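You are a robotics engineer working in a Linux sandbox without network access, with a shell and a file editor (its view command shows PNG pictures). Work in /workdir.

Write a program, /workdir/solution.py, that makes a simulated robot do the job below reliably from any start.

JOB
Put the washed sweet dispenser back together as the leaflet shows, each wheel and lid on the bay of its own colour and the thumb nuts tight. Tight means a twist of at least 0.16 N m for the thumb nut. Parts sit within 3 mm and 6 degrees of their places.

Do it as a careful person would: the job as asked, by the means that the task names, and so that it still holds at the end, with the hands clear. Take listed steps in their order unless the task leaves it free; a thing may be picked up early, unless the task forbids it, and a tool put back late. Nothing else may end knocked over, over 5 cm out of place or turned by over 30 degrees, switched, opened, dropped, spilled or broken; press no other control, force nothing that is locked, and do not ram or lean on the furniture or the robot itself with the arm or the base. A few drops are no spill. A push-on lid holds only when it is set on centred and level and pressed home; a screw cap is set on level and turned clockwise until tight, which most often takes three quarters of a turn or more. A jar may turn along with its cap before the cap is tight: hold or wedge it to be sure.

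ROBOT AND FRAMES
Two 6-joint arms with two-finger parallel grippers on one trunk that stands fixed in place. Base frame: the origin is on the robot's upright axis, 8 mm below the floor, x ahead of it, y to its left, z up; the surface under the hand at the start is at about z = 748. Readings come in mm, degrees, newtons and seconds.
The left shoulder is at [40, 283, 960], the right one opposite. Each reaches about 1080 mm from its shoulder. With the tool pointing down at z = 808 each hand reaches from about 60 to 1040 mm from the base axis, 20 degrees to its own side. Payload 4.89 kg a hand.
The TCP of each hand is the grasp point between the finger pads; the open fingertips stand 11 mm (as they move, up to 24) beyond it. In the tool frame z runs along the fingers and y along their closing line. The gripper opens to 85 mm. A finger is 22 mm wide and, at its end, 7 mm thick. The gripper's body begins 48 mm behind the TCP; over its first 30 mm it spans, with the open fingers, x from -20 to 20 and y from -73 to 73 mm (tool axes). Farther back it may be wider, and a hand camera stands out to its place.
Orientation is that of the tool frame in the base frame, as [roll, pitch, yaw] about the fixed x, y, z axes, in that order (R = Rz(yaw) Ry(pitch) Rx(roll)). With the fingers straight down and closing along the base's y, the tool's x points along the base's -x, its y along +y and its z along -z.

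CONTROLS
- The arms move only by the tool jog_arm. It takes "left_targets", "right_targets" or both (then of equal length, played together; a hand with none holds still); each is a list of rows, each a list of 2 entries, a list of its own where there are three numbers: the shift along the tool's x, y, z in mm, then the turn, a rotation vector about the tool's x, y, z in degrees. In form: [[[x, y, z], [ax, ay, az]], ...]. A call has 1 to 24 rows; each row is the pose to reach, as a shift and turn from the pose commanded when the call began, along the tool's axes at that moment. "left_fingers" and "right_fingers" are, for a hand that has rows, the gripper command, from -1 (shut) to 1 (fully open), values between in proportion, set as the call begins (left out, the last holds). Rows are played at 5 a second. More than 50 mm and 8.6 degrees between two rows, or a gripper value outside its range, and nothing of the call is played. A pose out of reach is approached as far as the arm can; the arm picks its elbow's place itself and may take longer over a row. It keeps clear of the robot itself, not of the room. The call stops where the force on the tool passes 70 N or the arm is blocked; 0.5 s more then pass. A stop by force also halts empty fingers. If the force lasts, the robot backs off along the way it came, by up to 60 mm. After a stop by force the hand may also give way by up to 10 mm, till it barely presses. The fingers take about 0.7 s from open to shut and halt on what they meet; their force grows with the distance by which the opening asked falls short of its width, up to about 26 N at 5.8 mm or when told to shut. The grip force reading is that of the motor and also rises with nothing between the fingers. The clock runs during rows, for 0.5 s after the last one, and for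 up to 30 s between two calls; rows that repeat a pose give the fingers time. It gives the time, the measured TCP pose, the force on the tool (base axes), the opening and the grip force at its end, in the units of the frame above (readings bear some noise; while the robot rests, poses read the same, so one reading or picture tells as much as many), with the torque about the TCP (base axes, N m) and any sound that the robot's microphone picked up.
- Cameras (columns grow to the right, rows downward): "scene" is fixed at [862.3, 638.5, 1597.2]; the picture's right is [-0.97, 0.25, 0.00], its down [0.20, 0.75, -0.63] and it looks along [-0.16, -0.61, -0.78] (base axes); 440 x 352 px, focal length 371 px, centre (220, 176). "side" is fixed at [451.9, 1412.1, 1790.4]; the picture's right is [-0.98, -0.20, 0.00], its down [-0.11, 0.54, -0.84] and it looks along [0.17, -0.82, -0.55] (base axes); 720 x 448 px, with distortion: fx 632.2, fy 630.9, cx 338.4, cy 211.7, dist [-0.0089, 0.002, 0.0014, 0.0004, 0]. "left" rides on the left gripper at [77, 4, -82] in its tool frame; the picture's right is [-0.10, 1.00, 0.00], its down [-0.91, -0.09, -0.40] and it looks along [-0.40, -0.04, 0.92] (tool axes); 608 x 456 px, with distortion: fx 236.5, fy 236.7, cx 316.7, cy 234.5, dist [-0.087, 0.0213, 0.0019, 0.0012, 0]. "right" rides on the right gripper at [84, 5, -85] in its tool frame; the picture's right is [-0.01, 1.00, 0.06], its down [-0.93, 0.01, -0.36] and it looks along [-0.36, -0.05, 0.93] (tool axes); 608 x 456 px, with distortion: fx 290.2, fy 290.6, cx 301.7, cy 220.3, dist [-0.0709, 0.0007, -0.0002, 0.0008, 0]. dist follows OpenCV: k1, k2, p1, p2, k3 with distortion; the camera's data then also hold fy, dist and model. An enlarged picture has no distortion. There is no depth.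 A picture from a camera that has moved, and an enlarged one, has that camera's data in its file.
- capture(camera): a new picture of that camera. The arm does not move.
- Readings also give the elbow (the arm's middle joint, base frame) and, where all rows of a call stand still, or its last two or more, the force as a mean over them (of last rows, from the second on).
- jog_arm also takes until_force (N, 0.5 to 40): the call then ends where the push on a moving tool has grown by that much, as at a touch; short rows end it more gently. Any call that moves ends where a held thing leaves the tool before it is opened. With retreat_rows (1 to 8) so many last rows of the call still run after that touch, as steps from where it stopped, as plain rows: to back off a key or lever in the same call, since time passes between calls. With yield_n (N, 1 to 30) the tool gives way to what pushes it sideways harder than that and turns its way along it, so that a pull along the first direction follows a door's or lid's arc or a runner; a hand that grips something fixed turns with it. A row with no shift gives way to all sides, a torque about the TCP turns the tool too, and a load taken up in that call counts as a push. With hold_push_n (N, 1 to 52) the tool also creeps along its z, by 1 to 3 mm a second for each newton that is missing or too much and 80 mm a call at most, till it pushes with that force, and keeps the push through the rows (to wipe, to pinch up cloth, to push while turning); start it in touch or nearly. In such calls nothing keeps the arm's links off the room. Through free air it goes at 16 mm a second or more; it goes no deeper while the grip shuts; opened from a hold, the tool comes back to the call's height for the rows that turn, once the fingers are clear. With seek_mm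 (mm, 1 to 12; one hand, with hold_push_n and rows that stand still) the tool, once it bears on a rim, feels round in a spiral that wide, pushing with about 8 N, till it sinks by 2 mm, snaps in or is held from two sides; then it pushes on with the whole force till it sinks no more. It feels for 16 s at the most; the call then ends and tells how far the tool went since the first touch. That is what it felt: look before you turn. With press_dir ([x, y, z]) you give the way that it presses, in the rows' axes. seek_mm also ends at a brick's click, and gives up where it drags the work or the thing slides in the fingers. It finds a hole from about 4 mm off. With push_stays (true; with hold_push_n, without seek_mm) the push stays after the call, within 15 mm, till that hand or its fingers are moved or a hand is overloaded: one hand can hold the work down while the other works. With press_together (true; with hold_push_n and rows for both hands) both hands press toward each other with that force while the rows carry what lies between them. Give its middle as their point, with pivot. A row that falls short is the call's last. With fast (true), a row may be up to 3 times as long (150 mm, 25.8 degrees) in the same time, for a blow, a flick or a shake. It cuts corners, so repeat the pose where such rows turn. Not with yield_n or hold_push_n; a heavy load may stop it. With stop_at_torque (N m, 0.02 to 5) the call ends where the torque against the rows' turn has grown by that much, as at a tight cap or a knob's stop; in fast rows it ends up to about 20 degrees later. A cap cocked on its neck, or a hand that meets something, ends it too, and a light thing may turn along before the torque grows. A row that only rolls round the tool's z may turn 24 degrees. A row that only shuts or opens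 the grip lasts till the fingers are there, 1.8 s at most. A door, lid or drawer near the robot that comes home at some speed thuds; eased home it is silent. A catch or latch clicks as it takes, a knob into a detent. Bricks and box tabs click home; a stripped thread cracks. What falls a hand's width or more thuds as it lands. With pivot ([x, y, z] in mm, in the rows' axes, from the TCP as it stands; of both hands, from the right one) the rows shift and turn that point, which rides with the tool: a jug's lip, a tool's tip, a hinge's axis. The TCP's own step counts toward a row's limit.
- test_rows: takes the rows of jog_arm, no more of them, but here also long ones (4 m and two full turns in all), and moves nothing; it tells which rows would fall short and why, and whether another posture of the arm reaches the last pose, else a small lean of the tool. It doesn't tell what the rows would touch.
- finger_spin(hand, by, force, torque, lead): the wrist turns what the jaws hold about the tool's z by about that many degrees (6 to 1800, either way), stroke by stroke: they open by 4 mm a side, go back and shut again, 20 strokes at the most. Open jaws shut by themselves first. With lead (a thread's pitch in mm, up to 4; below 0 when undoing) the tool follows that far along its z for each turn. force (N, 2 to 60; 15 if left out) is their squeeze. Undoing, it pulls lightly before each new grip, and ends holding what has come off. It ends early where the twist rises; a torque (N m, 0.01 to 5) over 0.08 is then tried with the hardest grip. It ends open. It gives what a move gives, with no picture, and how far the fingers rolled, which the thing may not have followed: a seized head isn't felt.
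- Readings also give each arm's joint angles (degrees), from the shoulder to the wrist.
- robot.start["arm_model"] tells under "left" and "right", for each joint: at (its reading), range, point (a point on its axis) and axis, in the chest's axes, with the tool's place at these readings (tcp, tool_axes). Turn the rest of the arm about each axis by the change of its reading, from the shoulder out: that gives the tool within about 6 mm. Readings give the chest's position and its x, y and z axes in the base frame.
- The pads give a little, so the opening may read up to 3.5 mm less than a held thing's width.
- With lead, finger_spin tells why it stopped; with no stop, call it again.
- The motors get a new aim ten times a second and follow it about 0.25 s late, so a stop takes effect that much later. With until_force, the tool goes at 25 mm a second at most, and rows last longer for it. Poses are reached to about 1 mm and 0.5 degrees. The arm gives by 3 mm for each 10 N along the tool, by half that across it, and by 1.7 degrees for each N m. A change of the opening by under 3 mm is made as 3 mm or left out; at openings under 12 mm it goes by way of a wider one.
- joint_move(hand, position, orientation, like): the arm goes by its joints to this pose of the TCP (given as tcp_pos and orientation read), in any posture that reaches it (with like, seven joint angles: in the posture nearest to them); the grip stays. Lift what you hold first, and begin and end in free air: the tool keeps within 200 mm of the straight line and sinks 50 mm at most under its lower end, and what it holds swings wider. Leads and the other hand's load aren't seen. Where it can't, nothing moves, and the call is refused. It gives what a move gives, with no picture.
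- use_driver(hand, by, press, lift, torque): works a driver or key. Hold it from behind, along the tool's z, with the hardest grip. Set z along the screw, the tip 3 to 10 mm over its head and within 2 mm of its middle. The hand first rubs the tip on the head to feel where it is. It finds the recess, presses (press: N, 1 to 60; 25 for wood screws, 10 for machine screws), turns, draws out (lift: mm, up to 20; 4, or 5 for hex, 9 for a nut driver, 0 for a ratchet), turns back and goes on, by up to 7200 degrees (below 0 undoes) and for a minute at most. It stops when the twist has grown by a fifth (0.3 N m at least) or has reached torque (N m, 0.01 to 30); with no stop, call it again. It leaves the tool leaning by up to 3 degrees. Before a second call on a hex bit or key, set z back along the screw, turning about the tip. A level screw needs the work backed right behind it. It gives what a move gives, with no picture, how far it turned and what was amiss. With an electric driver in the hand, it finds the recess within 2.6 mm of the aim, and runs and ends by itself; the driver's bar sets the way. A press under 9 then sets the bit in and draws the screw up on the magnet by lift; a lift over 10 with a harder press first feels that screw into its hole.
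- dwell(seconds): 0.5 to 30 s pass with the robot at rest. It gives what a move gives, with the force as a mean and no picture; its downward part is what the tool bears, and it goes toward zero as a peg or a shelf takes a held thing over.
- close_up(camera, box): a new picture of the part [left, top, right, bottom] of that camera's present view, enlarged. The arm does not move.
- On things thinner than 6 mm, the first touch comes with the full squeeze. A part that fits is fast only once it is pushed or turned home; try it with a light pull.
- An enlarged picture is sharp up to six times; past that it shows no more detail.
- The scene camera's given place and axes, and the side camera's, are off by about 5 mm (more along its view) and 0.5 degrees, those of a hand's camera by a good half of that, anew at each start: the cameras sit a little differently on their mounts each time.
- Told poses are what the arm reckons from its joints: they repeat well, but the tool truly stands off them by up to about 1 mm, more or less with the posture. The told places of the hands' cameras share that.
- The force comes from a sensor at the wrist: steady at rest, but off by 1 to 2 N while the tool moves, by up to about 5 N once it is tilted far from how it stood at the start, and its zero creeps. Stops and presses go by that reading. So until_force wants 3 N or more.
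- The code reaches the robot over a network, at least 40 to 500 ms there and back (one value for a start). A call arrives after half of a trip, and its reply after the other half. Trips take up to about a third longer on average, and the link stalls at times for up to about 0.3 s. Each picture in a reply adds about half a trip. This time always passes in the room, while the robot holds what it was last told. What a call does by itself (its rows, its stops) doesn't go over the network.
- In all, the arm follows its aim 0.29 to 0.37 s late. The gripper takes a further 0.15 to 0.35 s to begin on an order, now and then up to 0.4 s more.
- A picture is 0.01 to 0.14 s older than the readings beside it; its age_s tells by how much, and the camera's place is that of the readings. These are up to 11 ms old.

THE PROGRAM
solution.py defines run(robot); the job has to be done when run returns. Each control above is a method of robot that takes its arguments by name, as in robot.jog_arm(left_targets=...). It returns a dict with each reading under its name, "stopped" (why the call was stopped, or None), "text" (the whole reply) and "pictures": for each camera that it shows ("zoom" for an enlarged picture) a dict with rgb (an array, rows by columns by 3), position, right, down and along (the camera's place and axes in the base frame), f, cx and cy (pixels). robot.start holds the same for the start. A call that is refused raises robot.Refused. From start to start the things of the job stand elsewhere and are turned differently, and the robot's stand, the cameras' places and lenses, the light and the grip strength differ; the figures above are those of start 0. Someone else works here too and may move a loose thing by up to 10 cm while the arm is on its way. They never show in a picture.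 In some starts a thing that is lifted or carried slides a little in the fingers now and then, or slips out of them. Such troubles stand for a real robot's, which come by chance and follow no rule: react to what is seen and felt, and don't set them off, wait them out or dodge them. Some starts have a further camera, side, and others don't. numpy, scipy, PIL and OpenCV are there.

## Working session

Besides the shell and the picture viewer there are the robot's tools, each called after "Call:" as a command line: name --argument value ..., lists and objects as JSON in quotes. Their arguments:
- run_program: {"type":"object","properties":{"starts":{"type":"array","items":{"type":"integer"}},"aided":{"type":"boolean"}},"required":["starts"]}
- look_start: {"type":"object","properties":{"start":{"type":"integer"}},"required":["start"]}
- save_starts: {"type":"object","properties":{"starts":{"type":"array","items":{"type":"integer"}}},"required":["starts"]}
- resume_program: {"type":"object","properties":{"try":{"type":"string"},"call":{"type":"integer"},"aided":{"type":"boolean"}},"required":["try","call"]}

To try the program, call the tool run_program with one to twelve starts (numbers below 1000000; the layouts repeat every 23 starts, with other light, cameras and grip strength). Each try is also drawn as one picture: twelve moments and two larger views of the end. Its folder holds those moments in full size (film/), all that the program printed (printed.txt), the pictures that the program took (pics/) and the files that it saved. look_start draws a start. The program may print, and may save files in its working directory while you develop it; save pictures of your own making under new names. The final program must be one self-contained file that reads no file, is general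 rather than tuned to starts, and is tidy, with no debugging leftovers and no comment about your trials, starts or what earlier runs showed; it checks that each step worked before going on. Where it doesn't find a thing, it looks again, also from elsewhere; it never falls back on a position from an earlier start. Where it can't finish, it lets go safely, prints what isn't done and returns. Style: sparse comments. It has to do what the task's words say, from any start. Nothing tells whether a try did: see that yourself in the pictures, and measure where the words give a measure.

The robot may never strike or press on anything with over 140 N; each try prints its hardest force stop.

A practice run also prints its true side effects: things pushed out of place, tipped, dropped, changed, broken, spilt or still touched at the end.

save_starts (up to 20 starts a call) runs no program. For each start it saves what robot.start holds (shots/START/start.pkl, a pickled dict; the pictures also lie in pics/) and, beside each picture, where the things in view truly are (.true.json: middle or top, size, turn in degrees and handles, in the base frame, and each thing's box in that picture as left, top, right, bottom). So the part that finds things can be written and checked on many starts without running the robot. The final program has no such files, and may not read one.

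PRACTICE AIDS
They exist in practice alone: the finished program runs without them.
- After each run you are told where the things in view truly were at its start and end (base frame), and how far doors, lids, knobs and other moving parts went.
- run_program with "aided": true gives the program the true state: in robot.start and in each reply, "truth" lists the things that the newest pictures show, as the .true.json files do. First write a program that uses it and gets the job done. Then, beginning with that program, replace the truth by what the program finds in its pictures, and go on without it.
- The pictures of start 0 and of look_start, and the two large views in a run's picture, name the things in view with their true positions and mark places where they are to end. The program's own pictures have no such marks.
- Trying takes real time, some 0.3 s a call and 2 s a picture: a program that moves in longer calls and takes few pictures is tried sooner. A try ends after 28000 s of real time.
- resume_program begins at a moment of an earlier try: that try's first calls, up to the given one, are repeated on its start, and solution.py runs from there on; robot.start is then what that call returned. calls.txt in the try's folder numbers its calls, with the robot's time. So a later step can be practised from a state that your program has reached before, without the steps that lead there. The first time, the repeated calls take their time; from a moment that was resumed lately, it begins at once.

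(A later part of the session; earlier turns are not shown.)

```bash
cd /workdir && cat src/g_*.py src/h_*.py
```

```text
# ---------------------------------------------------------------- the bench

# Where the hands look on the mat (x, y), and from how far, in each round of a search.
SURVEYS = [((-185, 90), (-260, -60, 150, 360), 470), ((-240, -50, 160), (-290, -150, 50, 270), 420),
           ((-200, -20, 200), (-320, -190, 0, 200, 420), 380)]


class Bench:
    """What is known of the room, and the ways to move and look about in it."""

    def __init__(self, robot):
        self.robot, self.rng = robot, np.random.default_rng(0)
        self.arms = [Arm(robot, side) for side in ("right", "left")]
        self.parts, self.clutter, self.surveyed, self.busy = [], [], False, None
        self.doubts, self.inspected, self.tight = [], set(), set()
        views = [View(picture) for camera, picture in robot.start["pictures"].items() if camera != "side"]
        _, base, colours = max((find_rings(view, USUAL_TABLE_Z) for view in views), key=lambda found: found[0])
        self.base, self.colours = face_front(views, base, colours)
        self.mat = find_mat(views, self.base)
        self.leaflet = find_leaflet(views, self.mat)
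        self.room_views = []

    @property
    def table(self):
        return self.base.origin[2]

    @property
    def scale(self):
        return self.base.scale

    def by_nearness(self):
        return sorted(self.arms, key=lambda arm: np.linalg.norm(arm.model.shoulder - self.mat.at([0, 80, 0])))

    def obstacles(self, arm, *without, alone=False):
        room = Obstacles(self.table)
        if not alone:
            room.balls = next(other for other in self.arms if other is not arm).spheres() + [0, 0, 0, 25]
        room.box(self.mat, (MAT_HALF[0] + 110, -1500, -800), (1200, 1500, 1500))
        room.box(self.mat, (-500, -1500, -800), (800, -950, 1500))
        room.box(self.mat, (70, 470, 0), (500, 1500, 300))
        if not self.surveyed:
            room.box(self.mat, (-330, -400, 0), (500, 1500, 270))
            room.box(self.mat, (200, -400, 0), (500, 1500, 310))
            return room
        for low, high in self.clutter:
            room.box(self.mat, low, high)
        side = LEAFLET_HALF_WIDTH + 5
        room.box(self.leaflet, (-4, -side, -20), (110, side, LEAFLET_SLANT + 10), Rotation.from_euler("y", LEAFLET_LEAN, degrees=True))
        base = arm.base or self.base
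        room.box(base, (-34, -BLOCK_END - 2, 0), (BLOCK_FRONT, BLOCK_END + 2, RING_TOP))
        room.box(base, (BLOCK_FRONT, -BLOCK_END, 0), (BLOCK_BACK, BLOCK_END, BLOCK_TOP))
        for y in map(bay_y, range(3)):
            room.box(base, (RAIL_FRONT, y - RAIL_SIDE, 38), (BLOCK_FRONT, y + RAIL_SIDE, RAIL_TOP))
            room.post(base.at([ROD_X, y, ROD_TOP]), ROD_RADIUS)
        for part in self.parts:
            kind = KINDS[part.kind]
            if part in without:
                continue
            if part.kind == "spout":
                room.box(Frame(part.foot, part.yaw, base.scale), (-13.5, -16.5, 0), (24.5, 16.5, kind.height))
            else:
                room.post(part.foot + kind.height * base.scale * UP, kind.radius * base.scale)
        return room

    def travel(self, arm, goal, opening=None):
        """Goes to a pose, higher than any loose part stands, and with a load over the mat."""
        def allowed(pose):
            return arm.grasp is None or (abs(self.mat.local(pose[:3])[:2]) < MAT_HALF - 40).all()

        hand = arm.shape() if opening is None else np.concatenate([arm.shape(), arm.model.hand(opening, opening)])
        room = self.obstacles(arm)
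        room.floor += KINDS["hopper"].height * self.scale - TIGHT
        arm.clear_z = 0.0
        arm.follow(Router(arm.model, room, hand, arm.pose, goal).route(self.rng, allowed), opening)
        arm.clear_z = goal[2]

    def park(self, arm):
        x, y = grid(np.arange(300, 451, 30.0), arm.model.shoulder[1] * np.arange(0.7, 1.4, 0.1)).T
        poses = np.c_[x, y, np.full(len(x), self.table + 430), np.full(len(x), 180.0), np.zeros(len(x))]
        cost = pose_costs(arm.model, self.obstacles(arm), poses, arm.shape(), least=25) + (x - abs(y)) / 100
        goal = poses[np.argmin(cost)]
        if np.linalg.norm(arm.position - goal[:3]) > 10:
            self.travel(arm, goal)

    def take_turn(self, arm):
        """Gets the other arm out of the way."""
        if self.busy is not arm:
            self.park(next(other for other in self.arms if other is not arm))
            self.busy = arm

    def outlooks(self, arm, point, distance, room):
        """Poses with a view of the point, their lines of sight and their costs."""
        poses, sights = arm.aimed(point, distance, grid(np.arange(0, 360, 20.0), np.arange(-35, 66, 10.0)))
        cost = pose_costs(arm.model, room, poses, arm.shape(), least=ROOMY + 4)
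        keep = np.isfinite(cost) & (sights[:, 2] < -0.55)
        return poses[keep], sights[keep], cost[keep]

    def calibrate(self, arm):
        centre, room = self.base.at([35, 0, 70]), self.obstacles(arm)
        found = [self.outlooks(arm, centre, distance, room) for distance in (330, 400, 480)]
        poses, sights, cost = (np.concatenate(column) for column in zip(*found))
        poses = np.concatenate([poses + np.c_[aside * tool_axes(poses)[..., 1], 0 * poses[:, :2]] for aside in (-170, 0, 170)])
        axes = tool_axes(poses)
        eyes = poses[:, :3] + axes @ arm.eye
        local = unit(self.base.local(eyes) - [0, 0, PLATE_TOP])
        usable = (pose_costs(arm.model, room, poses, arm.shape(), least=ROOMY + 4) < 6) & (local[:, 0] < 0.2) & (local[:, 2] > 0.68)
        poses, axes, eyes = poses[usable], axes[usable], eyes[usable]
        if len(poses) < 10:
            raise Trouble(f"the {arm.side} hand has no view of the dispenser")
        # Each view tells of the dispenser's place, the camera's shift and the scale; take those that tell most.
        effects = np.concatenate([np.broadcast_to(np.eye(3), axes.shape), -axes, (eyes - centre)[..., None] / 400], -1)
        lessons, known, chosen = effects.transpose(0, 2, 1) @ effects, 0.01 * np.eye(7), []
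        for _ in range(6):
            best = np.argmin(np.trace(np.linalg.inv(known + lessons), axis1=1, axis2=2))
            known = known + lessons[best]
            chosen.append(arm.model.unwound(poses[best]))
        views = []
        for pose in sorted(chosen, key=lambda pose: pose[3], reverse=chosen[0][3] < 0):
            self.travel(arm, pose)
            views.append(arm.zoom(centre, 150))
        base = self.base
        if not self.surveyed:
            score, base, colours = max((find_rings(view, base.origin[2]) for view in views[1::2]), key=lambda found: found[0])
            if abs(wrap(base.yaw - self.base.yaw)) > 90:
                base, colours = replace(base, yaw=base.yaw + 180), colours[::-1]
            self.colours = colours
        base, slip, share = calibrate(views, base, self.colours)
        if share < 0.4:
            raise Trouble("the dispenser was not found")
        arm.base, arm.slip = base, slip
        if not self.surveyed:
            self.base = base
            self.mat.origin[2] = self.table
            self.room_views += [View(view.picture, slip, view.hidden) for view in views]

    def look_down(self, arm, point, distance, radius, shun=()):
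        """A picture of the point from as high above it as the arm gets, not along the shunned lines of sight."""
        poses, sights, cost = self.outlooks(arm, point, distance, self.obstacles(arm))
        if not len(poses):
            return None
        poses = np.array([arm.model.unwound(pose) for pose in poses])
        cost = cost / 3 + 25 * (1 + sights[:, 2]) + pose_gap(poses, arm.model.unwound(arm.pose)) / 300
        for sight in shun:
            cost += 10 * (sights @ sight > 0.93)
        self.travel(arm, poses[np.argmin(cost)])
        return arm.zoom(point, radius)

    def spot(self, view, near=None):
        """Sightings of loose parts in a view: on the mat and just beside it, or only near a point."""
        spots = self.mat.at(grid(np.arange(-300, 300, 3.0), np.arange(-360, 470, 3.0), [0]))
        if near is not None:
            spots = spots[np.linalg.norm(spots - near, axis=1) < 170]
        view.hide(self.base.at(grid([-34, BLOCK_BACK], [-BLOCK_END, BLOCK_END], [0])))
        view.hide(self.base.at(grid([BLOCK_FRONT, BLOCK_BACK], [-BLOCK_END, BLOCK_END], [BLOCK_TOP])))
        for part in self.parts:
            if part.bay is not None:
                view.hide(outline_points(part, self.scale))
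        x, y, _ = self.base.local(spots).T
        free = (x < -44) | (x > BLOCK_BACK + 10) | (abs(y) > BLOCK_END + 10)
        x, y, _ = self.leaflet.local(spots).T
        free &= (x < -10) | (abs(y) > LEAFLET_HALF_WIDTH + 10)
        found = [part for kind in STEPS if self.open_bays(kind) for part in sightings(view, kind, self.scale, spots[free])]
        return unexplained(view, distinct(found, self.scale), self.scale)

    def check_around(self, arm, point):
        for seen in self.spot(arm.zoom(point, 170), point):
            if not any(overlap(seen, known, self.scale) for known in self.parts + self.doubts):
                self.doubts.append(seen)
                raise Trouble(f"a {seen.kind} has been moved")

    def inspect(self, kind):
        arm = self.busy
        self.inspected.add(kind)
        x, z, _ = KINDS[kind].seat
        self.look_down(arm, self.base.at([x, 0, z]), 330, 140)

    def open_bays(self, kind):
        return [bay for bay in range(3) if not any(part.kind == kind and part.bay == bay for part in self.parts)]

    def take_stock(self, found):
        """Takes the best sightings as the loose parts; true if none is missing."""
        wanted = [(kind, self.colours[bay] if kind in ("wheel", "lid") else None) for kind in STEPS for bay in self.open_bays(kind)]
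        self.parts = [part for part in self.parts if part.bay is not None]
        for part in distinct(found, self.scale):
            if (part.kind, part.colour) in wanted:
                wanted.remove((part.kind, part.colour))
                self.parts.append(part)
        return not wanted

    def survey(self):
        """Finds all loose parts afresh, looking again from other places while any is missing."""
        arms, found = self.by_nearness(), []
        for arm in arms[::-1]:
            if arm.base is None:
                self.take_turn(arm)
                self.calibrate(arm)
        for round_, (xs, ys, distance) in enumerate(SURVEYS):
            arm, views = arms[round_ % 2], []
            self.take_turn(arm)
            for row, x in enumerate(xs):
                views += [self.look_down(arm, self.mat.at([x, y, 0]), distance, 185) for y in ys[::(-1) ** row]]
            views = [view for view in views if view]
            if not self.surveyed:
                self.mat = find_mat(views, self.base)
                self.leaflet = find_leaflet(views + self.room_views, self.mat)
            found += [part for view in views for part in self.spot(view)]
            complete = self.take_stock(found)
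            if round_ == 0:
                self.clutter, self.surveyed = find_clutter(views, self.mat, self.parts), True
            if complete:
                return


# ---------------------------------------------------------------- choosing grips

HEADINGS, TILTS = np.arange(0, 360, 10.0), np.arange(-36, 67, 6.0)
SYMMETRY = {"spout": 360, "wheel": 120}  # the other parts may end turned any way
FLATS = {"spout": 180, "nut": 30}  # the pads meet flat faces at these headings
PICK_PLAY, RELEASE_PLAY = 16.0, 10.0  # the fingers open this much wider than the part
HOVER, LOW_HOVER, LEAD_IN = 100.0, 32.0, 20.0
DETOUR_COST = 25.0


@dataclass
class Move:
    cost: float
    arm: Arm = None
    part: Part = None
    grip: np.ndarray = None  # the tool's pose against the part's foot and yaw
    width: float = 0.0
    goal: Part = None  # without one, any handy spot


def cheapest(moves):
    return min(moves, key=lambda move: move.cost, default=Move(np.inf))


def plain_grips(kind, scale, stances):
    """Grips at these headings and tilts, with the end of the pads across the part's axis."""
    kind, grips = KINDS[kind], np.c_[np.zeros((len(stances), 3)), stances]
    lean = np.radians(grips[:, 4:])
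    height = kind.pad_low * scale + 11 * (np.cos(lean) + abs(np.sin(lean)))
    grips[:, :3] = height * UP - (fingertip(kind.width * scale) - 11) * tool_axes(grips)[..., 2]
    return grips


def on_part(part, grips):
    return np.concatenate([part.foot + grips[..., :3] @ turned(part.yaw).T, grips[..., 3:] + [part.yaw, 0]], -1)


def pinch_plate(grips, scale):
    """Which grips across a spout would close on its plate."""
    edge = scale * grid([SPOUT_PLATE], [0], np.linspace(0, KINDS["spout"].height, 12))
    x, _, z = np.moveaxis((edge - grips[:, None, :3]) @ tool_axes(grips), -1, 0)
    return ((abs(x) < 12.5) & (z < fingertip(KINDS["spout"].width) + 1.5)).any(1)


def seat_of(kind, bay, base):
    x, z, yaw = KINDS[kind].seat
    return Part(kind, base.at([x, bay_y(bay), z]), base.yaw + yaw, bay=bay)


def rise_over(place, scale):
    kind = KINDS[place.kind]
    if place.bay is None:
        return HOVER
    return max(kind.mouth * scale + LEAD_IN, HOVER) - kind.seat[1] * scale


def grip_costs(arm, room, place, every=10):
    """The cost of each plain grip (heading by tilt) on a part that stands at a place."""
    scale = arm.base.scale
    width = KINDS[place.kind].width * scale
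    grips = plain_grips(place.kind, scale, grid(HEADINGS, TILTS))
    tried = grips[:, 3] % every == 0
    if place.kind == "spout":
        tried &= (grips[:, 3] % 180 != 0) | ~pinch_plate(grips, scale)
    hand = arm.model.hand(width, width + (PICK_PLAY if place.bay is None else RELEASE_PLAY))
    cost = np.full(len(grips), np.inf)
    cost[tried] = pose_costs(arm.model, room, on_part(place, grips[tried]), hand, rise_over(place, scale))
    cost = cost.reshape(len(HEADINGS), -1) + (TILTS / 36) ** 2 + 2 * (TILTS < -20)
    if place.kind == "nut" and place.bay is not None:
        cost = np.max([np.roll(cost, turn, 0) for turn in range(7)], 0) + 20 * (TILTS != 0)
    return cost


def best_move(arm, part, picks, goal, puts, symmetry):
    apart = HEADINGS[None] - HEADINGS[:, None]
    first, last = (arm.model.winding(place.foot, place.yaw + HEADINGS) for place in (part, goal))
    swing = np.where(apart % symmetry == 0, abs(last[None] - first[:, None]) / 90, np.inf)
    cost = picks[:, None] + puts[None] + swing[..., None] * (1 + (TILTS / 45) ** 2)
    pick, put, tilt = np.unravel_index(np.argmin(cost), cost.shape)
    grip = plain_grips(part.kind, arm.base.scale, [(HEADINGS[pick], TILTS[tilt])])[0]
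    return Move(cost[pick, put, tilt], arm, part, grip, KINDS[part.kind].width, replace(goal, yaw=goal.yaw + apart[pick, put]))


def free_spots(bench, part):
    """Places on the mat with room round them, the handiest first."""
    spots = bench.mat.at(grid(np.arange(-230, 200, 20.0), np.arange(-290, 291, 20.0), [0.0]))
    spots[:, 2] = bench.table
    room = bench.obstacles(bench.arms[0], part, alone=True)
    radius = KINDS[part.kind].radius
    gaps = room.gaps(np.c_[spots + 12 * UP, np.full(len(spots), radius)][:, None])[:, 1:].min(1)
    reach = np.min([np.linalg.norm(spots - arm.model.shoulder, axis=1) for arm in bench.arms], 0)
    merit = np.where(gaps > 14, np.minimum(gaps, 45) - np.maximum(reach - 720, 0) / 5, -np.inf)
    chosen = []
    while np.isfinite(merit.max()) and len(chosen) < 14:
        chosen.append(spots[np.argmax(merit)])
        merit[np.linalg.norm(spots - chosen[-1], axis=1) < 60] = -np.inf
    return chosen


def detour(bench, part, picks, puts):
    """The best move to a spot from which another grip takes the part on; its cost is that of both."""
    alike = (HEADINGS[None] - HEADINGS[:, None]) % SYMMETRY.get(part.kind, 10) == 0
    onward = {arm: np.where(alike[..., None], cost[None], np.inf).min(1) for arm, cost in puts.items()}
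    flats = np.where(HEADINGS % FLATS.get(part.kind, 10) == 0, 0, np.inf)[:, None]
    best = Move(np.inf)
    for tried, spot in enumerate(free_spots(bench, part) if np.isfinite(list(picks.values())).any() else ()):
        there = {arm: grip_costs(arm, bench.obstacles(arm, part, alone=True), Part(part.kind, spot)) for arm in puts}
        for turn, yaw in enumerate(HEADINGS):
            costs = {arm: np.roll(cost, -turn, 0) for arm, cost in there.items()}
            second = min((costs[arm] + flats + onward[arm]).min() for arm in puts)
            first = cheapest(best_move(arm, part, picks[arm], Part(part.kind, spot, yaw), costs[arm], 360) for arm in picks)
            best = cheapest([best, replace(first, cost=first.cost + second)])
        if best.cost < 4 * tried:
            break
    return best


def stretch(bench, part, without=None):
    """A fingertip grip, good only for setting the part down elsewhere. Taken askew, it turns into the pads."""
    kind, scale, moves = KINDS[part.kind], bench.scale, []
    stances = grid(np.arange(0, 360, 5.0), np.arange(-54, 55, 3.0), [-5, 0, 5])
    axes = tool_axes(np.c_[np.zeros((len(stances), 3)), stances[:, :2]])
    for x, z, width, facing in SPOUT_BITES if part.kind == "spout" else [(0.0, kind.bite, kind.width, 0)]:
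        grips = np.c_[scale * np.array([x, 0, z]) - fingertip(width * scale) * axes[..., 2] - stances[:, 2:] * axes[..., 0], stances[:, :2]]
        askew = abs(wrap(grips[:, 3] - facing, FLATS.get(part.kind, 5)))
        tried = askew <= FLATS.get(part.kind, 0) / 6
        if part.kind == "spout" and not facing:
            tried &= ~pinch_plate(grips, scale)
        strain = ((grips[:, 4] / 36) ** 2 + (askew / 10) ** 2 + abs(stances[:, 2]) / 2)[tried]
        for arm in bench.arms:
            hand = arm.model.hand(width * scale, wide_opening(part.kind, scale))
            room = bench.obstacles(arm, part, without, alone=True)
            cost = pose_costs(arm.model, room, on_part(part, grips[tried]), hand, LOW_HOVER) + strain
            moves.append(Move(cost.min(), arm, part, grips[tried][np.argmin(cost)], width))
    return cheapest(moves)


def wide_opening(kind, scale):
    return (SPOUT_BITES[1][2] if kind == "spout" else KINDS[kind].width) * scale + PICK_PLAY


def make_way(bench, parts):
    """A move that fetches a part from where no plain grip takes it, or clears away a neighbour of it."""
    move = cheapest(stretch(bench, part) for part in parts)
    pairs = [(part, other) for part in parts for other in bench.parts if other.bay is None and other is not part]
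    pairs.sort(key=lambda pair: np.linalg.norm(pair[0].foot - pair[1].foot) - 2 * KINDS[pair[1].kind].height)
    for part, other in pairs[:5]:
        if np.isinf(move.cost) and np.isfinite(stretch(bench, part, other).cost):
            move = stretch(bench, other)
    return move


def next_move(bench, kind):
    """The next part to move: to its seat, or to a spot from which a grip reaches the seat."""
    rooms = {arm: bench.obstacles(arm, alone=True) for arm in bench.arms}
    parts, bays = [part for part in bench.parts if part.kind == kind and part.bay is None], bench.open_bays(kind)
    picks = {part: {arm: grip_costs(arm, room, part, FLATS.get(kind, 10)) for arm, room in rooms.items()} for part in parts}
    puts = {bay: {arm: grip_costs(arm, room, seat_of(kind, bay, arm.base)) for arm, room in rooms.items()} for bay in bays}
    moves = {(part, bay): min((best_move(arm, part, picks[part][arm], seat_of(kind, bay, arm.base), puts[bay][arm], SYMMETRY.get(kind, 10))
                               for arm in rooms), key=lambda move: move.cost + (move.arm is not bench.busy))
             for part in parts for bay in bays if part.colour in (None, bench.colours[bay])}
    if not moves:
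        raise Trouble(f"a {kind} was not found")
    count = min(len(parts), len(bays))
    plans = [list(zip(some, order)) for some in combinations(parts, count) for order in permutations(bays, count)]
    plan = min(plans, key=lambda plan: sum(min(moves[pair].cost, 2 * DETOUR_COST) if pair in moves else 1e3 for pair in plan))
    for part, bay in sorted((pair for pair in plan if pair in moves), key=lambda pair: moves[pair].cost):
        best = moves[part, bay]
        if best.cost > DETOUR_COST:
            best = min(best, detour(bench, part, picks[part], puts[bay]), key=lambda move: move.cost + 8 * (move is not best))
        if np.isfinite(best.cost):
            return best
    best = make_way(bench, parts)
    if np.isinf(best.cost):
        raise Trouble(f"no grip takes a {kind} to its place")
    return best
```

```bash
cd /workdir && cat src/i_*.py src/j_*.py src/y_*.py; cat tmp/x_trace.py build.sh tmp/rr.py tmp/ed.py tmp/mk_resume.py
```

```text
# ---------------------------------------------------------------- handling the parts

DEPTH_PLAY = 2.8  # a part that stops this near its seat's height is home
OVERRUN = 5.0
RETRY_SHIFTS = ((0, 0), (0, 0), (-1.5, 0), (1.5, 0), (0, 1.5), (0, -1.5))


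def check_grip(arm):
    if arm.grasp is None or arm.width < arm.held_width - 5:
        arm.grasp = None
        raise Trouble("a part has left the fingers")


def pick(bench, move):
    arm, part, scale = move.arm, move.part, bench.scale
    kind = KINDS[part.kind]
    hover, opening = (HOVER, move.width * scale + PICK_PLAY) if move.goal else (LOW_HOVER, wide_opening(part.kind, scale))
    bench.travel(arm, raised(on_part(part, move.grip), hover), opening)
    bench.check_around(arm, part.foot)
    poised = raised(on_part(part, move.grip), min(kind.height - kind.pad_low + 12, hover))
    if not arm.line(poised, step=10, rest=2, until_force=6):
        raise Trouble(f"something is in the way of the {part.kind}")
    seen = settle_on(arm.zoom(part.middle(scale), 85), part, scale, 6.0)
    turn = wrap(seen.yaw - part.yaw, LOOKS_ALIKE.get(part.kind, 1e-6))
    if seen.score < 0.8 * kind.proof or abs(turn) > 16:
        raise Trouble(f"the {part.kind} is not where it was")
    part.foot, part.yaw = seen.foot, part.yaw + turn
    grip = on_part(part, move.grip)
    if not arm.line(np.r_[grip[:2], arm.position[2], grip[3:]], grip, step=10, rest=2, until_force=6):
        raise Trouble(f"the fingers met something by the {part.kind}")
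    for _ in range(3):
        arm.fingers(0)
        if abs(arm.width - move.width * scale) < 3:
            break
        arm.fingers(opening)
    else:
        raise Trouble(f"the fingers did not close on the {part.kind}")
    askew = wrap(move.grip[3], 90) if part.kind == "spout" else wrap(move.grip[3], FLATS.get(part.kind, 5))
    arm.hold(part.moved(np.r_[0, 0, 0, 0, 0, askew], scale))
    across = outline_points(arm.grasp, scale)[:, 1]
    arm.grasp.foot[1] -= (across.min() + across.max()) / 2
    bench.parts.remove(part)
    arm.line(raised(grip, 10), raised(grip, hover), step=15)
    check_grip(arm)


def look_in_hand(arm):
    check_grip(arm)
    part, scale = arm.held(), arm.base.scale
    seen = find_in_hand(arm.zoom(part.middle(scale), 70), part, scale, arm.axes)
    if seen.score > 0.55 * KINDS[part.kind].proof:
        arm.hold(seen)


def placing_pose(arm, foot, heading):
    """The tool's pose that stands the held part upright on a point."""
    up = arm.grasp.axes[:, 2]
    pose = np.r_[0, 0, 0, heading, np.degrees(np.arctan2(up[0], -up[2]))]
    pose[:3] = foot - tool_axes(pose) @ arm.grasp.foot
    return pose


def sink(arm, *way):
    """Goes down the way till the held part bears, and makes room for what pushes it aside."""
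    calm, bottom = arm.force, way[-1][2]
    arm.line(*way, step=10, until_force=7)
    for _ in range(4):
        depth = arm.position[2] - bottom
        if depth < OVERRUN + 1.5 or arm.grasp is None:
            break
        here = arm.pose + np.r_[0.2 * (arm.force - calm)[:2], 0, 0, 0]
        arm.line(here, raised(here, -depth), step=10, until_force=9)
        if arm.position[2] - bottom > depth - 1:
            break
    check_grip(arm)


def lower(bench, arm, goal, heading):
    """Sets the held part down by touch, till it stops at the goal's height."""
    scale, kind = bench.scale, KINDS[goal.kind]
    ahead, left, _ = np.c_[turned(arm.base.yaw).T, np.zeros((3, 2))]
    rise, fitted = rise_over(goal, scale), goal.kind if goal.bay is not None else None
    bench.travel(arm, raised(placing_pose(arm, goal.foot, heading), rise))
    for forward, aside in RETRY_SHIFTS:
        look_in_hand(arm)
        pose = placing_pose(arm, goal.foot, heading) + forward * ahead + aside * left
        above, way = raised(pose, rise), []
        if fitted == "spout":  # its plate has to pass the block's edge before the rail takes it
            mouth = (kind.mouth - kind.seat[1]) * scale
            above, way = above - 1.8 * ahead, [raised(pose, mouth - 3) - 1.8 * ahead, raised(pose, mouth - 10)]
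        if fitted == "nut":
            pose = raised(pose, THREAD_RUN)
        arm.settle(above)
        sink(arm, *way, raised(pose, -OVERRUN))
        short = arm.position[2] - pose[2]
        if short < DEPTH_PLAY + 1 and catch_thread(bench, arm) if fitted == "nut" else 0.8 - OVERRUN < short < DEPTH_PLAY:
            return
        arm.line(raised(arm.pose, above[2] - arm.position[2]), step=10, rest=1, until_force=20)
    raise Trouble(f"the {goal.kind} did not go into its place")


def let_go(bench, arm, goal):
    held = arm.held()
    bench.parts.append(replace(goal, yaw=held.yaw, colour=held.colour))
    arm.grasp = None
    arm.fingers(arm.held_width + RELEASE_PLAY)
    arm.rise()


def set_aside(bench, arm):
    """Stands the held part on a handy spot of the mat."""
    look_in_hand(arm)
    hand, room = arm.model.hand(arm.width, arm.width + PICK_PLAY), bench.obstacles(arm)
    options = []
    for rank, spot in enumerate(free_spots(bench, arm.grasp)):
        poses = np.array([arm.model.unwound(placing_pose(arm, spot, heading)) for heading in HEADINGS])
        cost = pose_costs(arm.model, room, poses, hand, HOVER) + pose_gap(poses, arm.model.unwound(arm.pose)) / 200 + rank / 2
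        options.append((cost.min(), rank, spot, HEADINGS[np.argmin(cost)]))
    for cost, _, spot, heading in sorted(options)[:4]:
        check_grip(arm)
        if np.isfinite(cost):
            with suppress(Trouble):
                goal = Part(arm.grasp.kind, spot)
                lower(bench, arm, goal, heading)
                return let_go(bench, arm, goal)
    raise Trouble("there is no room to set a part down")


def carry_out(bench, move):
    arm, goal = move.arm, move.goal
    bench.take_turn(arm)
    pick(bench, move)
    if goal is None:
        return set_aside(bench, arm)
    lower(bench, arm, goal, goal.yaw + move.grip[3])
    if goal.kind == "nut" and goal.bay is not None and tighten(bench, arm, goal):
        bench.tight.add(goal.bay)
    let_go(bench, arm, goal)


def back_off(bench):
    """Lifts the hands clear; what they still hold is set down on the mat."""
    for arm in bench.arms:
        arm.rise()
        if arm.grasp:
            set_aside(bench, arm)


# ---------------------------------------------------------------- the thumb nuts

THREAD_PITCH, THREAD_RUN, TIGHT_TORQUE = 1.25, 8.3, 0.23


def free_stroke(bench, arm, foot):
    """How far the hand can turn the nut clockwise, in whole flats."""
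    poses = np.array([placing_pose(arm, foot, arm.pose[3] - turn) for turn in range(10, 121, 10)])
    hand = arm.model.hand(arm.held_width, arm.held_width + RELEASE_PLAY)
    free = np.isfinite(pose_costs(arm.model, bench.obstacles(arm), poses, hand, least=3))
    return 30 * max(np.argmin(np.r_[free, False]) // 3, 1)


def stroke(arm, foot, heading, turns):
    return [raised(placing_pose(arm, foot, heading - turn), -THREAD_PITCH * turn / 360) for turn in turns]


def catch_thread(bench, arm):
    """Turns the nut under a light push; true if a pull then fails to lift it. The hand ends at its first heading."""
    grasp, foot, heading = arm.grasp, arm.held().foot, arm.pose[3]
    rows = stroke(arm, foot, heading, np.r_[0, 0, 0, 0:free_stroke(bench, arm, foot) + 1:6])
    arm.play(rows, hold_push_n=8, press_dir=(-UP @ arm.axes).round(4).tolist(), yield_n=2, stop_at_torque=0.2)
    low = arm.pose
    arm.line(raised(low, 10), step=2, rest=1, until_force=5)
    check_grip(arm)
    caught = arm.position[2] - low[2] < 2.5
    rows = stroke(arm, arm.held().foot, heading, np.r_[wrap(heading - arm.pose[3]):0:-7.5, 0, 0])
    if caught:
        arm.fingers(arm.held_width + RELEASE_PLAY)
    arm.play(rows)
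    arm.grasp = grasp
    return caught


def tighten(bench, arm, seat):
    """Runs the nut down; true if it takes the torque and sits on the lid."""
    grasp, tight = arm.grasp, False
    for _ in range(5 if abs(arm.pose[4]) < 3 else 0):
        arm.read(arm.robot.finger_spin(hand=arm.side, by=1440, force=15, torque=TIGHT_TORQUE, lead=THREAD_PITCH))
        arm.grasp = grasp
        if arm.stopped:
            tight = "rose to the torque" in arm.stopped
            break
    tight = tight or tighten_by_strokes(bench, arm, seat)
    arm.grasp = grasp
    return tight and arm.held().foot[2] - seat.foot[2] < THREAD_RUN / 2


def tighten_by_strokes(bench, arm, seat):
    """The same for a leaning hand, which has to swing round the rod."""
    foot, heading = arm.held().foot, arm.pose[3]
    rows = stroke(arm, foot, heading, np.arange(0, free_stroke(bench, arm, foot) + 1, 1.5))
    feed = rows[0][2] - rows[-1][2]
    for sunk in np.arange(0, 1.6 * THREAD_RUN, feed):
        way = [raised(row, -min(sunk, max(foot[2] - seat.foot[2], 0))) for row in rows]
        arm.fingers(0)
        arm.play(way[5::5] + way[-1:], stop_at_torque=0.12)
        at = int(np.clip(round(wrap(heading - arm.pose[3]) / 1.5), 0, len(way) - 1))
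        twists = [arm.torque[2]]
        while (len(twists) > 1 or arm.stopped) and at + 2 < len(way):
            at += 2
            arm.play(way[at - 1:at + 1] + way[at:at + 1])
            twists.append(arm.torque[2])
            if min(twists[-2:]) > TIGHT_TORQUE or len(twists) > 6 and np.mean(twists[-4:]) > 0.8 * TIGHT_TORQUE:
                return True
        arm.fingers(arm.held_width + RELEASE_PLAY)
        arm.play(way[at::-5] + way[:1] * 2)
    return False


# ---------------------------------------------------------------- the job

def assemble(bench):
    for kind in STEPS:
        for _ in range(12):
            if bench.open_bays(kind):
                carry_out(bench, next_move(bench, kind))
        if bench.open_bays(kind):
            raise Trouble(f"a {kind} could not be brought to its place")
        if kind not in bench.inspected:
            bench.inspect(kind)


def run(robot):
    bench = Bench(robot)
    for _ in range(12):
        try:
            back_off(bench)
            bench.survey()
            assemble(bench)
            break
        except (Trouble, robot.Refused) as trouble:
            print(f"Setback: {trouble}.")
    with suppress(Trouble, robot.Refused):
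        back_off(bench)
    for arm in bench.arms:
        with suppress(Trouble, robot.Refused):
            bench.park(arm)
    undone = [f"{kind} of the {bench.colours[bay]} bay" for kind in STEPS for bay in range(3)
              if bay in bench.open_bays(kind) or kind == "nut" and bay not in bench.tight]
    print("Not done: " + ", ".join(undone) + "." if undone else "The dispenser is assembled.")


# ---- dev tracing
import time, re, pickle, traceback, builtins
np.set_printoptions(suppress=True, linewidth=200, precision=1)
TR = open('trace.txt', 'w'); ST = dict(n=0, t=0, truth=None, bench=None); REC = []
def tr(*a): builtins.print(f"[{ST['n']} {ST['t']:.0f}s]", *a, file=TR, flush=True)
def print(*a): tr('PRINT', *a); builtins.print(f"[{ST['n']}]", *a)
USUAL = ('time_s', 'tcp_pos', 'orientation', 'contact_force', 'mean force', 'wrist_torque', 'width', 'gripper_force', 'joint angles', 'elbow', 'chest', 'truth', 'picture', 'joints allow')
class Spy:
    def __init__(s, r): s.r, s.start, s.Refused = r, r.start, r.Refused
    def __getattr__(s, name):
        def call(**kw):
            ST['n'] += 1
            rep = getattr(s.r, name)(**kw); ST['t'] = rep.get('time_s', ST['t'])
            if rep.get('truth') and name == 'close_up': ST['truth'] = rep['truth']
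            odd = [l for l in rep.get('text', '').split('\n') if l.strip() and not any(u in l.split(':')[0] for u in USUAL)]
            if name != 'close_up':
                side = kw.get('hand') or ('left' if 'left_targets' in kw else 'right')
                if odd or 'until_force' in kw or name != 'jog_arm' or side + '_fingers' in kw:
                    tr('  ', name, side[0], np.array(rep[side + '_tcp_pos']), 'F', np.array(rep[side + '_contact_force']), 'w', rep[side + '_width'], ' | '.join(odd)[:330])
            return rep
        return call
def near_truth(p, scale):
    T = ST['truth']
    if not T: return ''
    T = T['things'] if isinstance(T, dict) else T
    t = min(T, key=lambda t: np.linalg.norm(np.array(t['centre']) - p.middle(scale)))
    d = p.middle(scale) - t['centre']
    return f"err {d} tilt {t.get('tilt')} dyaw {wrap(p.yaw - t['yaw'], 30):.1f}" if np.linalg.norm(d) < 25 else ''
def spy(name, before=None, after=None, owner=None):
    f = getattr(owner, name) if owner else globals()[name]
    def g(*a, **k):
        if before: before(*a, **k)
        r = f(*a, **k)
        if after: after(r, *a, **k)
        return r
    setattr(owner, name, g) if owner else globals().__setitem__(name, g)
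def flat(p): return dict(kind=p.kind, foot=p.foot.copy(), yaw=p.yaw, colour=p.colour, score=p.score, bay=p.bay, lie=p.lie)
def state(b):
    fr = lambda f: f and (f.origin, f.yaw, f.scale)
    return dict(parts=[flat(p) for p in b.parts], base=fr(b.base), mat=fr(b.mat), leaflet=fr(b.leaflet), clutter=b.clutter, colours=b.colours, more=dict(doubts=[], inspected=set(b.inspected), tight=set(b.tight)),
                arms={a.side: (a.slip, fr(a.base), a.pose, a.width) for a in b.arms})
def on_move(b, m):
    REC.append(('move', ST['n'], state(b)))
    tr(f"MOVE {m.part.kind} {m.part.colour} {m.part.foot} -> {m.goal and (m.goal.bay, m.goal.foot.round().tolist())} {m.arm.side} grip {m.grip} cost {m.cost:.0f}")
spy('carry_out', on_move)
def on_hand(r, view, part, scale, axes):
    REC.append(('hand', ST['n'], flat(part), flat(r), scale, axes, np.packbits(view.hidden), view.origin, view.axes))
    tr('  in hand', part.kind, f'{r.score:.2f}', (r.middle(scale) - part.middle(scale)) @ axes, Rotation.from_matrix(axes.T @ r.axes @ part.axes.T @ axes).as_rotvec(degrees=True), near_truth(r, scale))
spy('find_in_hand', after=on_hand)
def on_settle(r, view, part, scale, reach, *a):
    if reach > 3.5: tr('  seen', part.kind, f'{r.score:.2f}', r.foot - part.foot, near_truth(r, scale))
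spy('settle_on', after=on_settle)
def on_lower(r, b, arm, goal, *a):
    h = arm.held(); tr('  down', goal.kind, (h.foot - goal.foot) @ turned(b.base.yaw))
spy('lower', after=on_lower)
def on_survey(r, b, *a, **k):
    ST['bench'] = b; REC.append(('survey', ST['n'], state(b)))
    tr('SURVEY', len(b.parts), b.base, f'leaflet {b.leaflet.scale:.2f}', ' '.join(f"{p.kind[0]}{p.score:.2f}" for p in b.parts if p.bay is None))
spy('survey', after=on_survey, owner=Bench)
spy('zoom', after=lambda r, a, *k: REC.append(('zoom', ST['n'], a.side, a.pose.copy(), a.width)), owner=Arm)
plain_run = run
def run(robot):
    REC.append(('start', 0, {k: ({c: {a: b for a, b in p.items() if a != 'rgb'} for c, p in v.items()} if k == 'pictures' else v) for k, v in robot.start.items()}))
    try: (resumed if 'resumed' in globals() else plain_run)(Spy(robot))
    except Exception: print(traceback.format_exc()[-700:])
    finally:
        tr('cpu', time.process_time()); pickle.dump(REC, open('rec.pkl', 'wb')); b = ST['bench']
        if b: builtins.print('rods', [b.base.at([ROD_X, bay_y(i), 0])[:2].round().tolist() for i in range(3)], 'yaw', round(wrap(b.base.yaw - 90)), 'z', [round(seat_of(k, 0, b.base).middle(b.scale)[2]) for k in STEPS])
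#!/bin/bash
# usage: build.sh [tail.py]
cd /workdir
if [ -n "$1" ]; then cat $(ls src/[a-y]_*.py) "$1" > solution.py; else cat src/[a-z]_*.py > solution.py; fi
python3 -m py_compile solution.py && wc -l solution.py
# offline access to a recorded run
from fake import *
import re,os
class Run:
    def __init__(s,name):
        s.dir=f'/workdir/runs/{name}'; s.n=int(name.split('start')[1]); s.rec=pickle.load(open(s.dir+'/rec.pkl','rb'))
        calls=[int(l.split()[0]) for l in open(s.dir+'/calls.txt') if 'close_up' in l]
        pics=sorted(glob.glob(s.dir+'/pics/*_zoom.png'),key=lambda f:int(os.path.basename(f).split('_')[0]))
        s.pics=dict(zip(calls[-len(pics):],pics))
        st=[r[2] for r in s.rec if r[0]=='start']; s.start=st[0] if st else pickle.load(open(f'/workdir/shots/{s.n}/start.pkl','rb'))
        s.zooms={r[1]:r[2:] for r in s.rec if r[0]=='zoom'}
        s.w=[(int(m[1]),m[2],float(m[3])) for l in open(s.dir+'/trace.txt') if (m:=re.match(r'\[(\d+) \d+s\] +jog_arm (\w).* w ([\d.]+)',l))]
    def bench(s,call):
        S=[r for r in s.rec if r[0] in('move','survey') and r[1]<=call] or [r for r in s.rec if r[0]=='survey'][:1]; S=S[-1][2]
        r=Fake.__new__(Fake); r.start=s.start; r.r={k:v for k,v in s.start.items() if k!='pictures'}; r.t=r.calls=0
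        b=Bench.__new__(Bench); b.robot,b.rng=r,np.random.default_rng(0); b.arms=[Arm(r,x) for x in('right','left')]
        b.parts=[Part(**p) for p in S['parts']]; b.clutter,b.colours,b.surveyed,b.busy,b.room_views=S['clutter'],S['colours'],True,None,[]
        b.base,b.mat,b.leaflet=(Frame(*S[k]) for k in('base','mat','leaflet')); b.__dict__.update(S.get('more',{}))
        for a in b.arms:
            a.slip,base,pose,w=S['arms'][a.side]; a.base=Frame(*base); s.put(a,pose,w)
        return b
    def put(s,a,pose,w):
        r=a.robot.r; r[a.side+'_tcp_pos']=pose[:3]; r[a.side+'_orientation']=Rotation.from_matrix(tool_axes(pose)).as_euler('xyz',degrees=True); r[a.side+'_width']=w; a.read(r)
    def view(s,call,b=None):
        b=b or s.bench(call); f=s.pics[call]; p=json.load(open(f[:-3]+'json')); p['rgb']=cv2.imread(f)[...,::-1].copy()
        if call in s.zooms: side,pose,w=s.zooms[call][:3]; a=b.arms[side[0]=='l']
        else:
            _,side,w=[x for x in s.w if x[0]<call][-1]; a=b.arms[side=='l']
            K=('right','down','along'); ax=np.stack([p[k] for k in K],1)@np.stack([a.mount[k] for k in K],1).T
            pose=np.r_[p['position']-ax@a.eye,heading_of(ax[:,1])+90,np.degrees(np.arctan2(ax[2,0],-ax[2,2]))]
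        s.put(a,pose,w); a.robot.close_up=lambda camera,box: dict(pictures=dict(zoom=p)); b.busy=a
        return b,a,a.zoom(a.position,50)
def show(v,parts,scale,im=None,col=(255,0,255)):
    im=bright(v.rgb,.7).copy() if im is None else im
    for p in parts:
        e=part_edges(p,v.origin,scale,3.0)[0]@p.axes.T; draw(v,v.project(p.foot+e),col,im)
        cv2.putText(im,f'{p.kind[0]}{p.score:.2f}',tuple(v.project(p.foot).astype(int).tolist()),0,.45,(0,0,255),1)
    return im
def sub(f,a,b):
    f=f if '/' in f else [g for g in __import__('glob').glob('/workdir/src/*.py') if g.split('/')[-1][0]==f][0]
    s=open(f).read(); assert s.count(a)==1,(f,a,s.count(a)); open(f,'w').write(s.replace(a,b))
# usage: mk_resume.py RUNDIR CALL body.py   (body defines go(bench, robot); default: carry on with the job)
import sys,pickle,base64,subprocess,re,zlib
run,call=sys.argv[1],int(sys.argv[2])
R=pickle.load(open(f'/workdir/runs/{run}/rec.pkl','rb'))
st=[r[2] for r in R if r[0]=='start' and 'arm_model' in r[2]]
if st: st=st[0]
else:
    st=pickle.load(open(f"/workdir/shots/{run.split('start')[1]}/start.pkl",'rb'))
    st={k: ({c: {a: b for a, b in p.items() if a != 'rgb'} for c, p in v.items()} if k == 'pictures' else v) for k, v in st.items()}
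st.pop('truth',None)
rec=[r for r in R if r[0] in('move','survey') and r[1]<=call][-1]; print('state of',rec[:2])
blob=base64.b64encode(zlib.compress(pickle.dumps((st,rec[2])))).decode()
body=open(sys.argv[3]).read() if len(sys.argv)>3 else '''def go(b, robot):
    try: return assemble(b)
    except Trouble as e: print('resumed:', e)
    Bench.__init__ = lambda s, r: s.__dict__.update(b.__dict__); plain_run(robot)
'''
open('/workdir/tmp/x_resume.py','w').write(open('/workdir/tmp/x_trace.py').read()+f'''
import base64, zlib
def resumed(robot):
    st, S = pickle.loads(zlib.decompress(base64.b64decode("{blob}")))
    REC[0] = ('start', 0, st); ST['n'] = {call}
    now = robot.start; robot.start = st
    b = Bench.__new__(Bench); b.robot, b.rng = robot, np.random.default_rng(0)
    b.arms = [Arm(robot, s) for s in ('right', 'left')]
    b.parts = [Part(**p) for p in S['parts']]; b.clutter, b.colours, b.surveyed, b.busy, b.room_views = S['clutter'], S['colours'], True, None, []
    b.base, b.mat, b.leaflet = (Frame(*S[k]) for k in ('base', 'mat', 'leaflet')); b.__dict__.update(S.get('more', dict(doubts=[], inspected=set(STEPS[:5]), tight=set())))
    for a in b.arms:
        a.read(now); a.slip, a.base = S['arms'][a.side][0], Frame(*S['arms'][a.side][1])
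    b.busy = min(b.arms, key=lambda a: a.position[2]); ST['bench'] = b
    go(b, robot)
'''+body)
subprocess.run(['/workdir/build.sh','tmp/x_resume.py'])
```

```bash
cd /workdir && ./build.sh tmp/x_trace.py
```

```text
1742 solution.py
```

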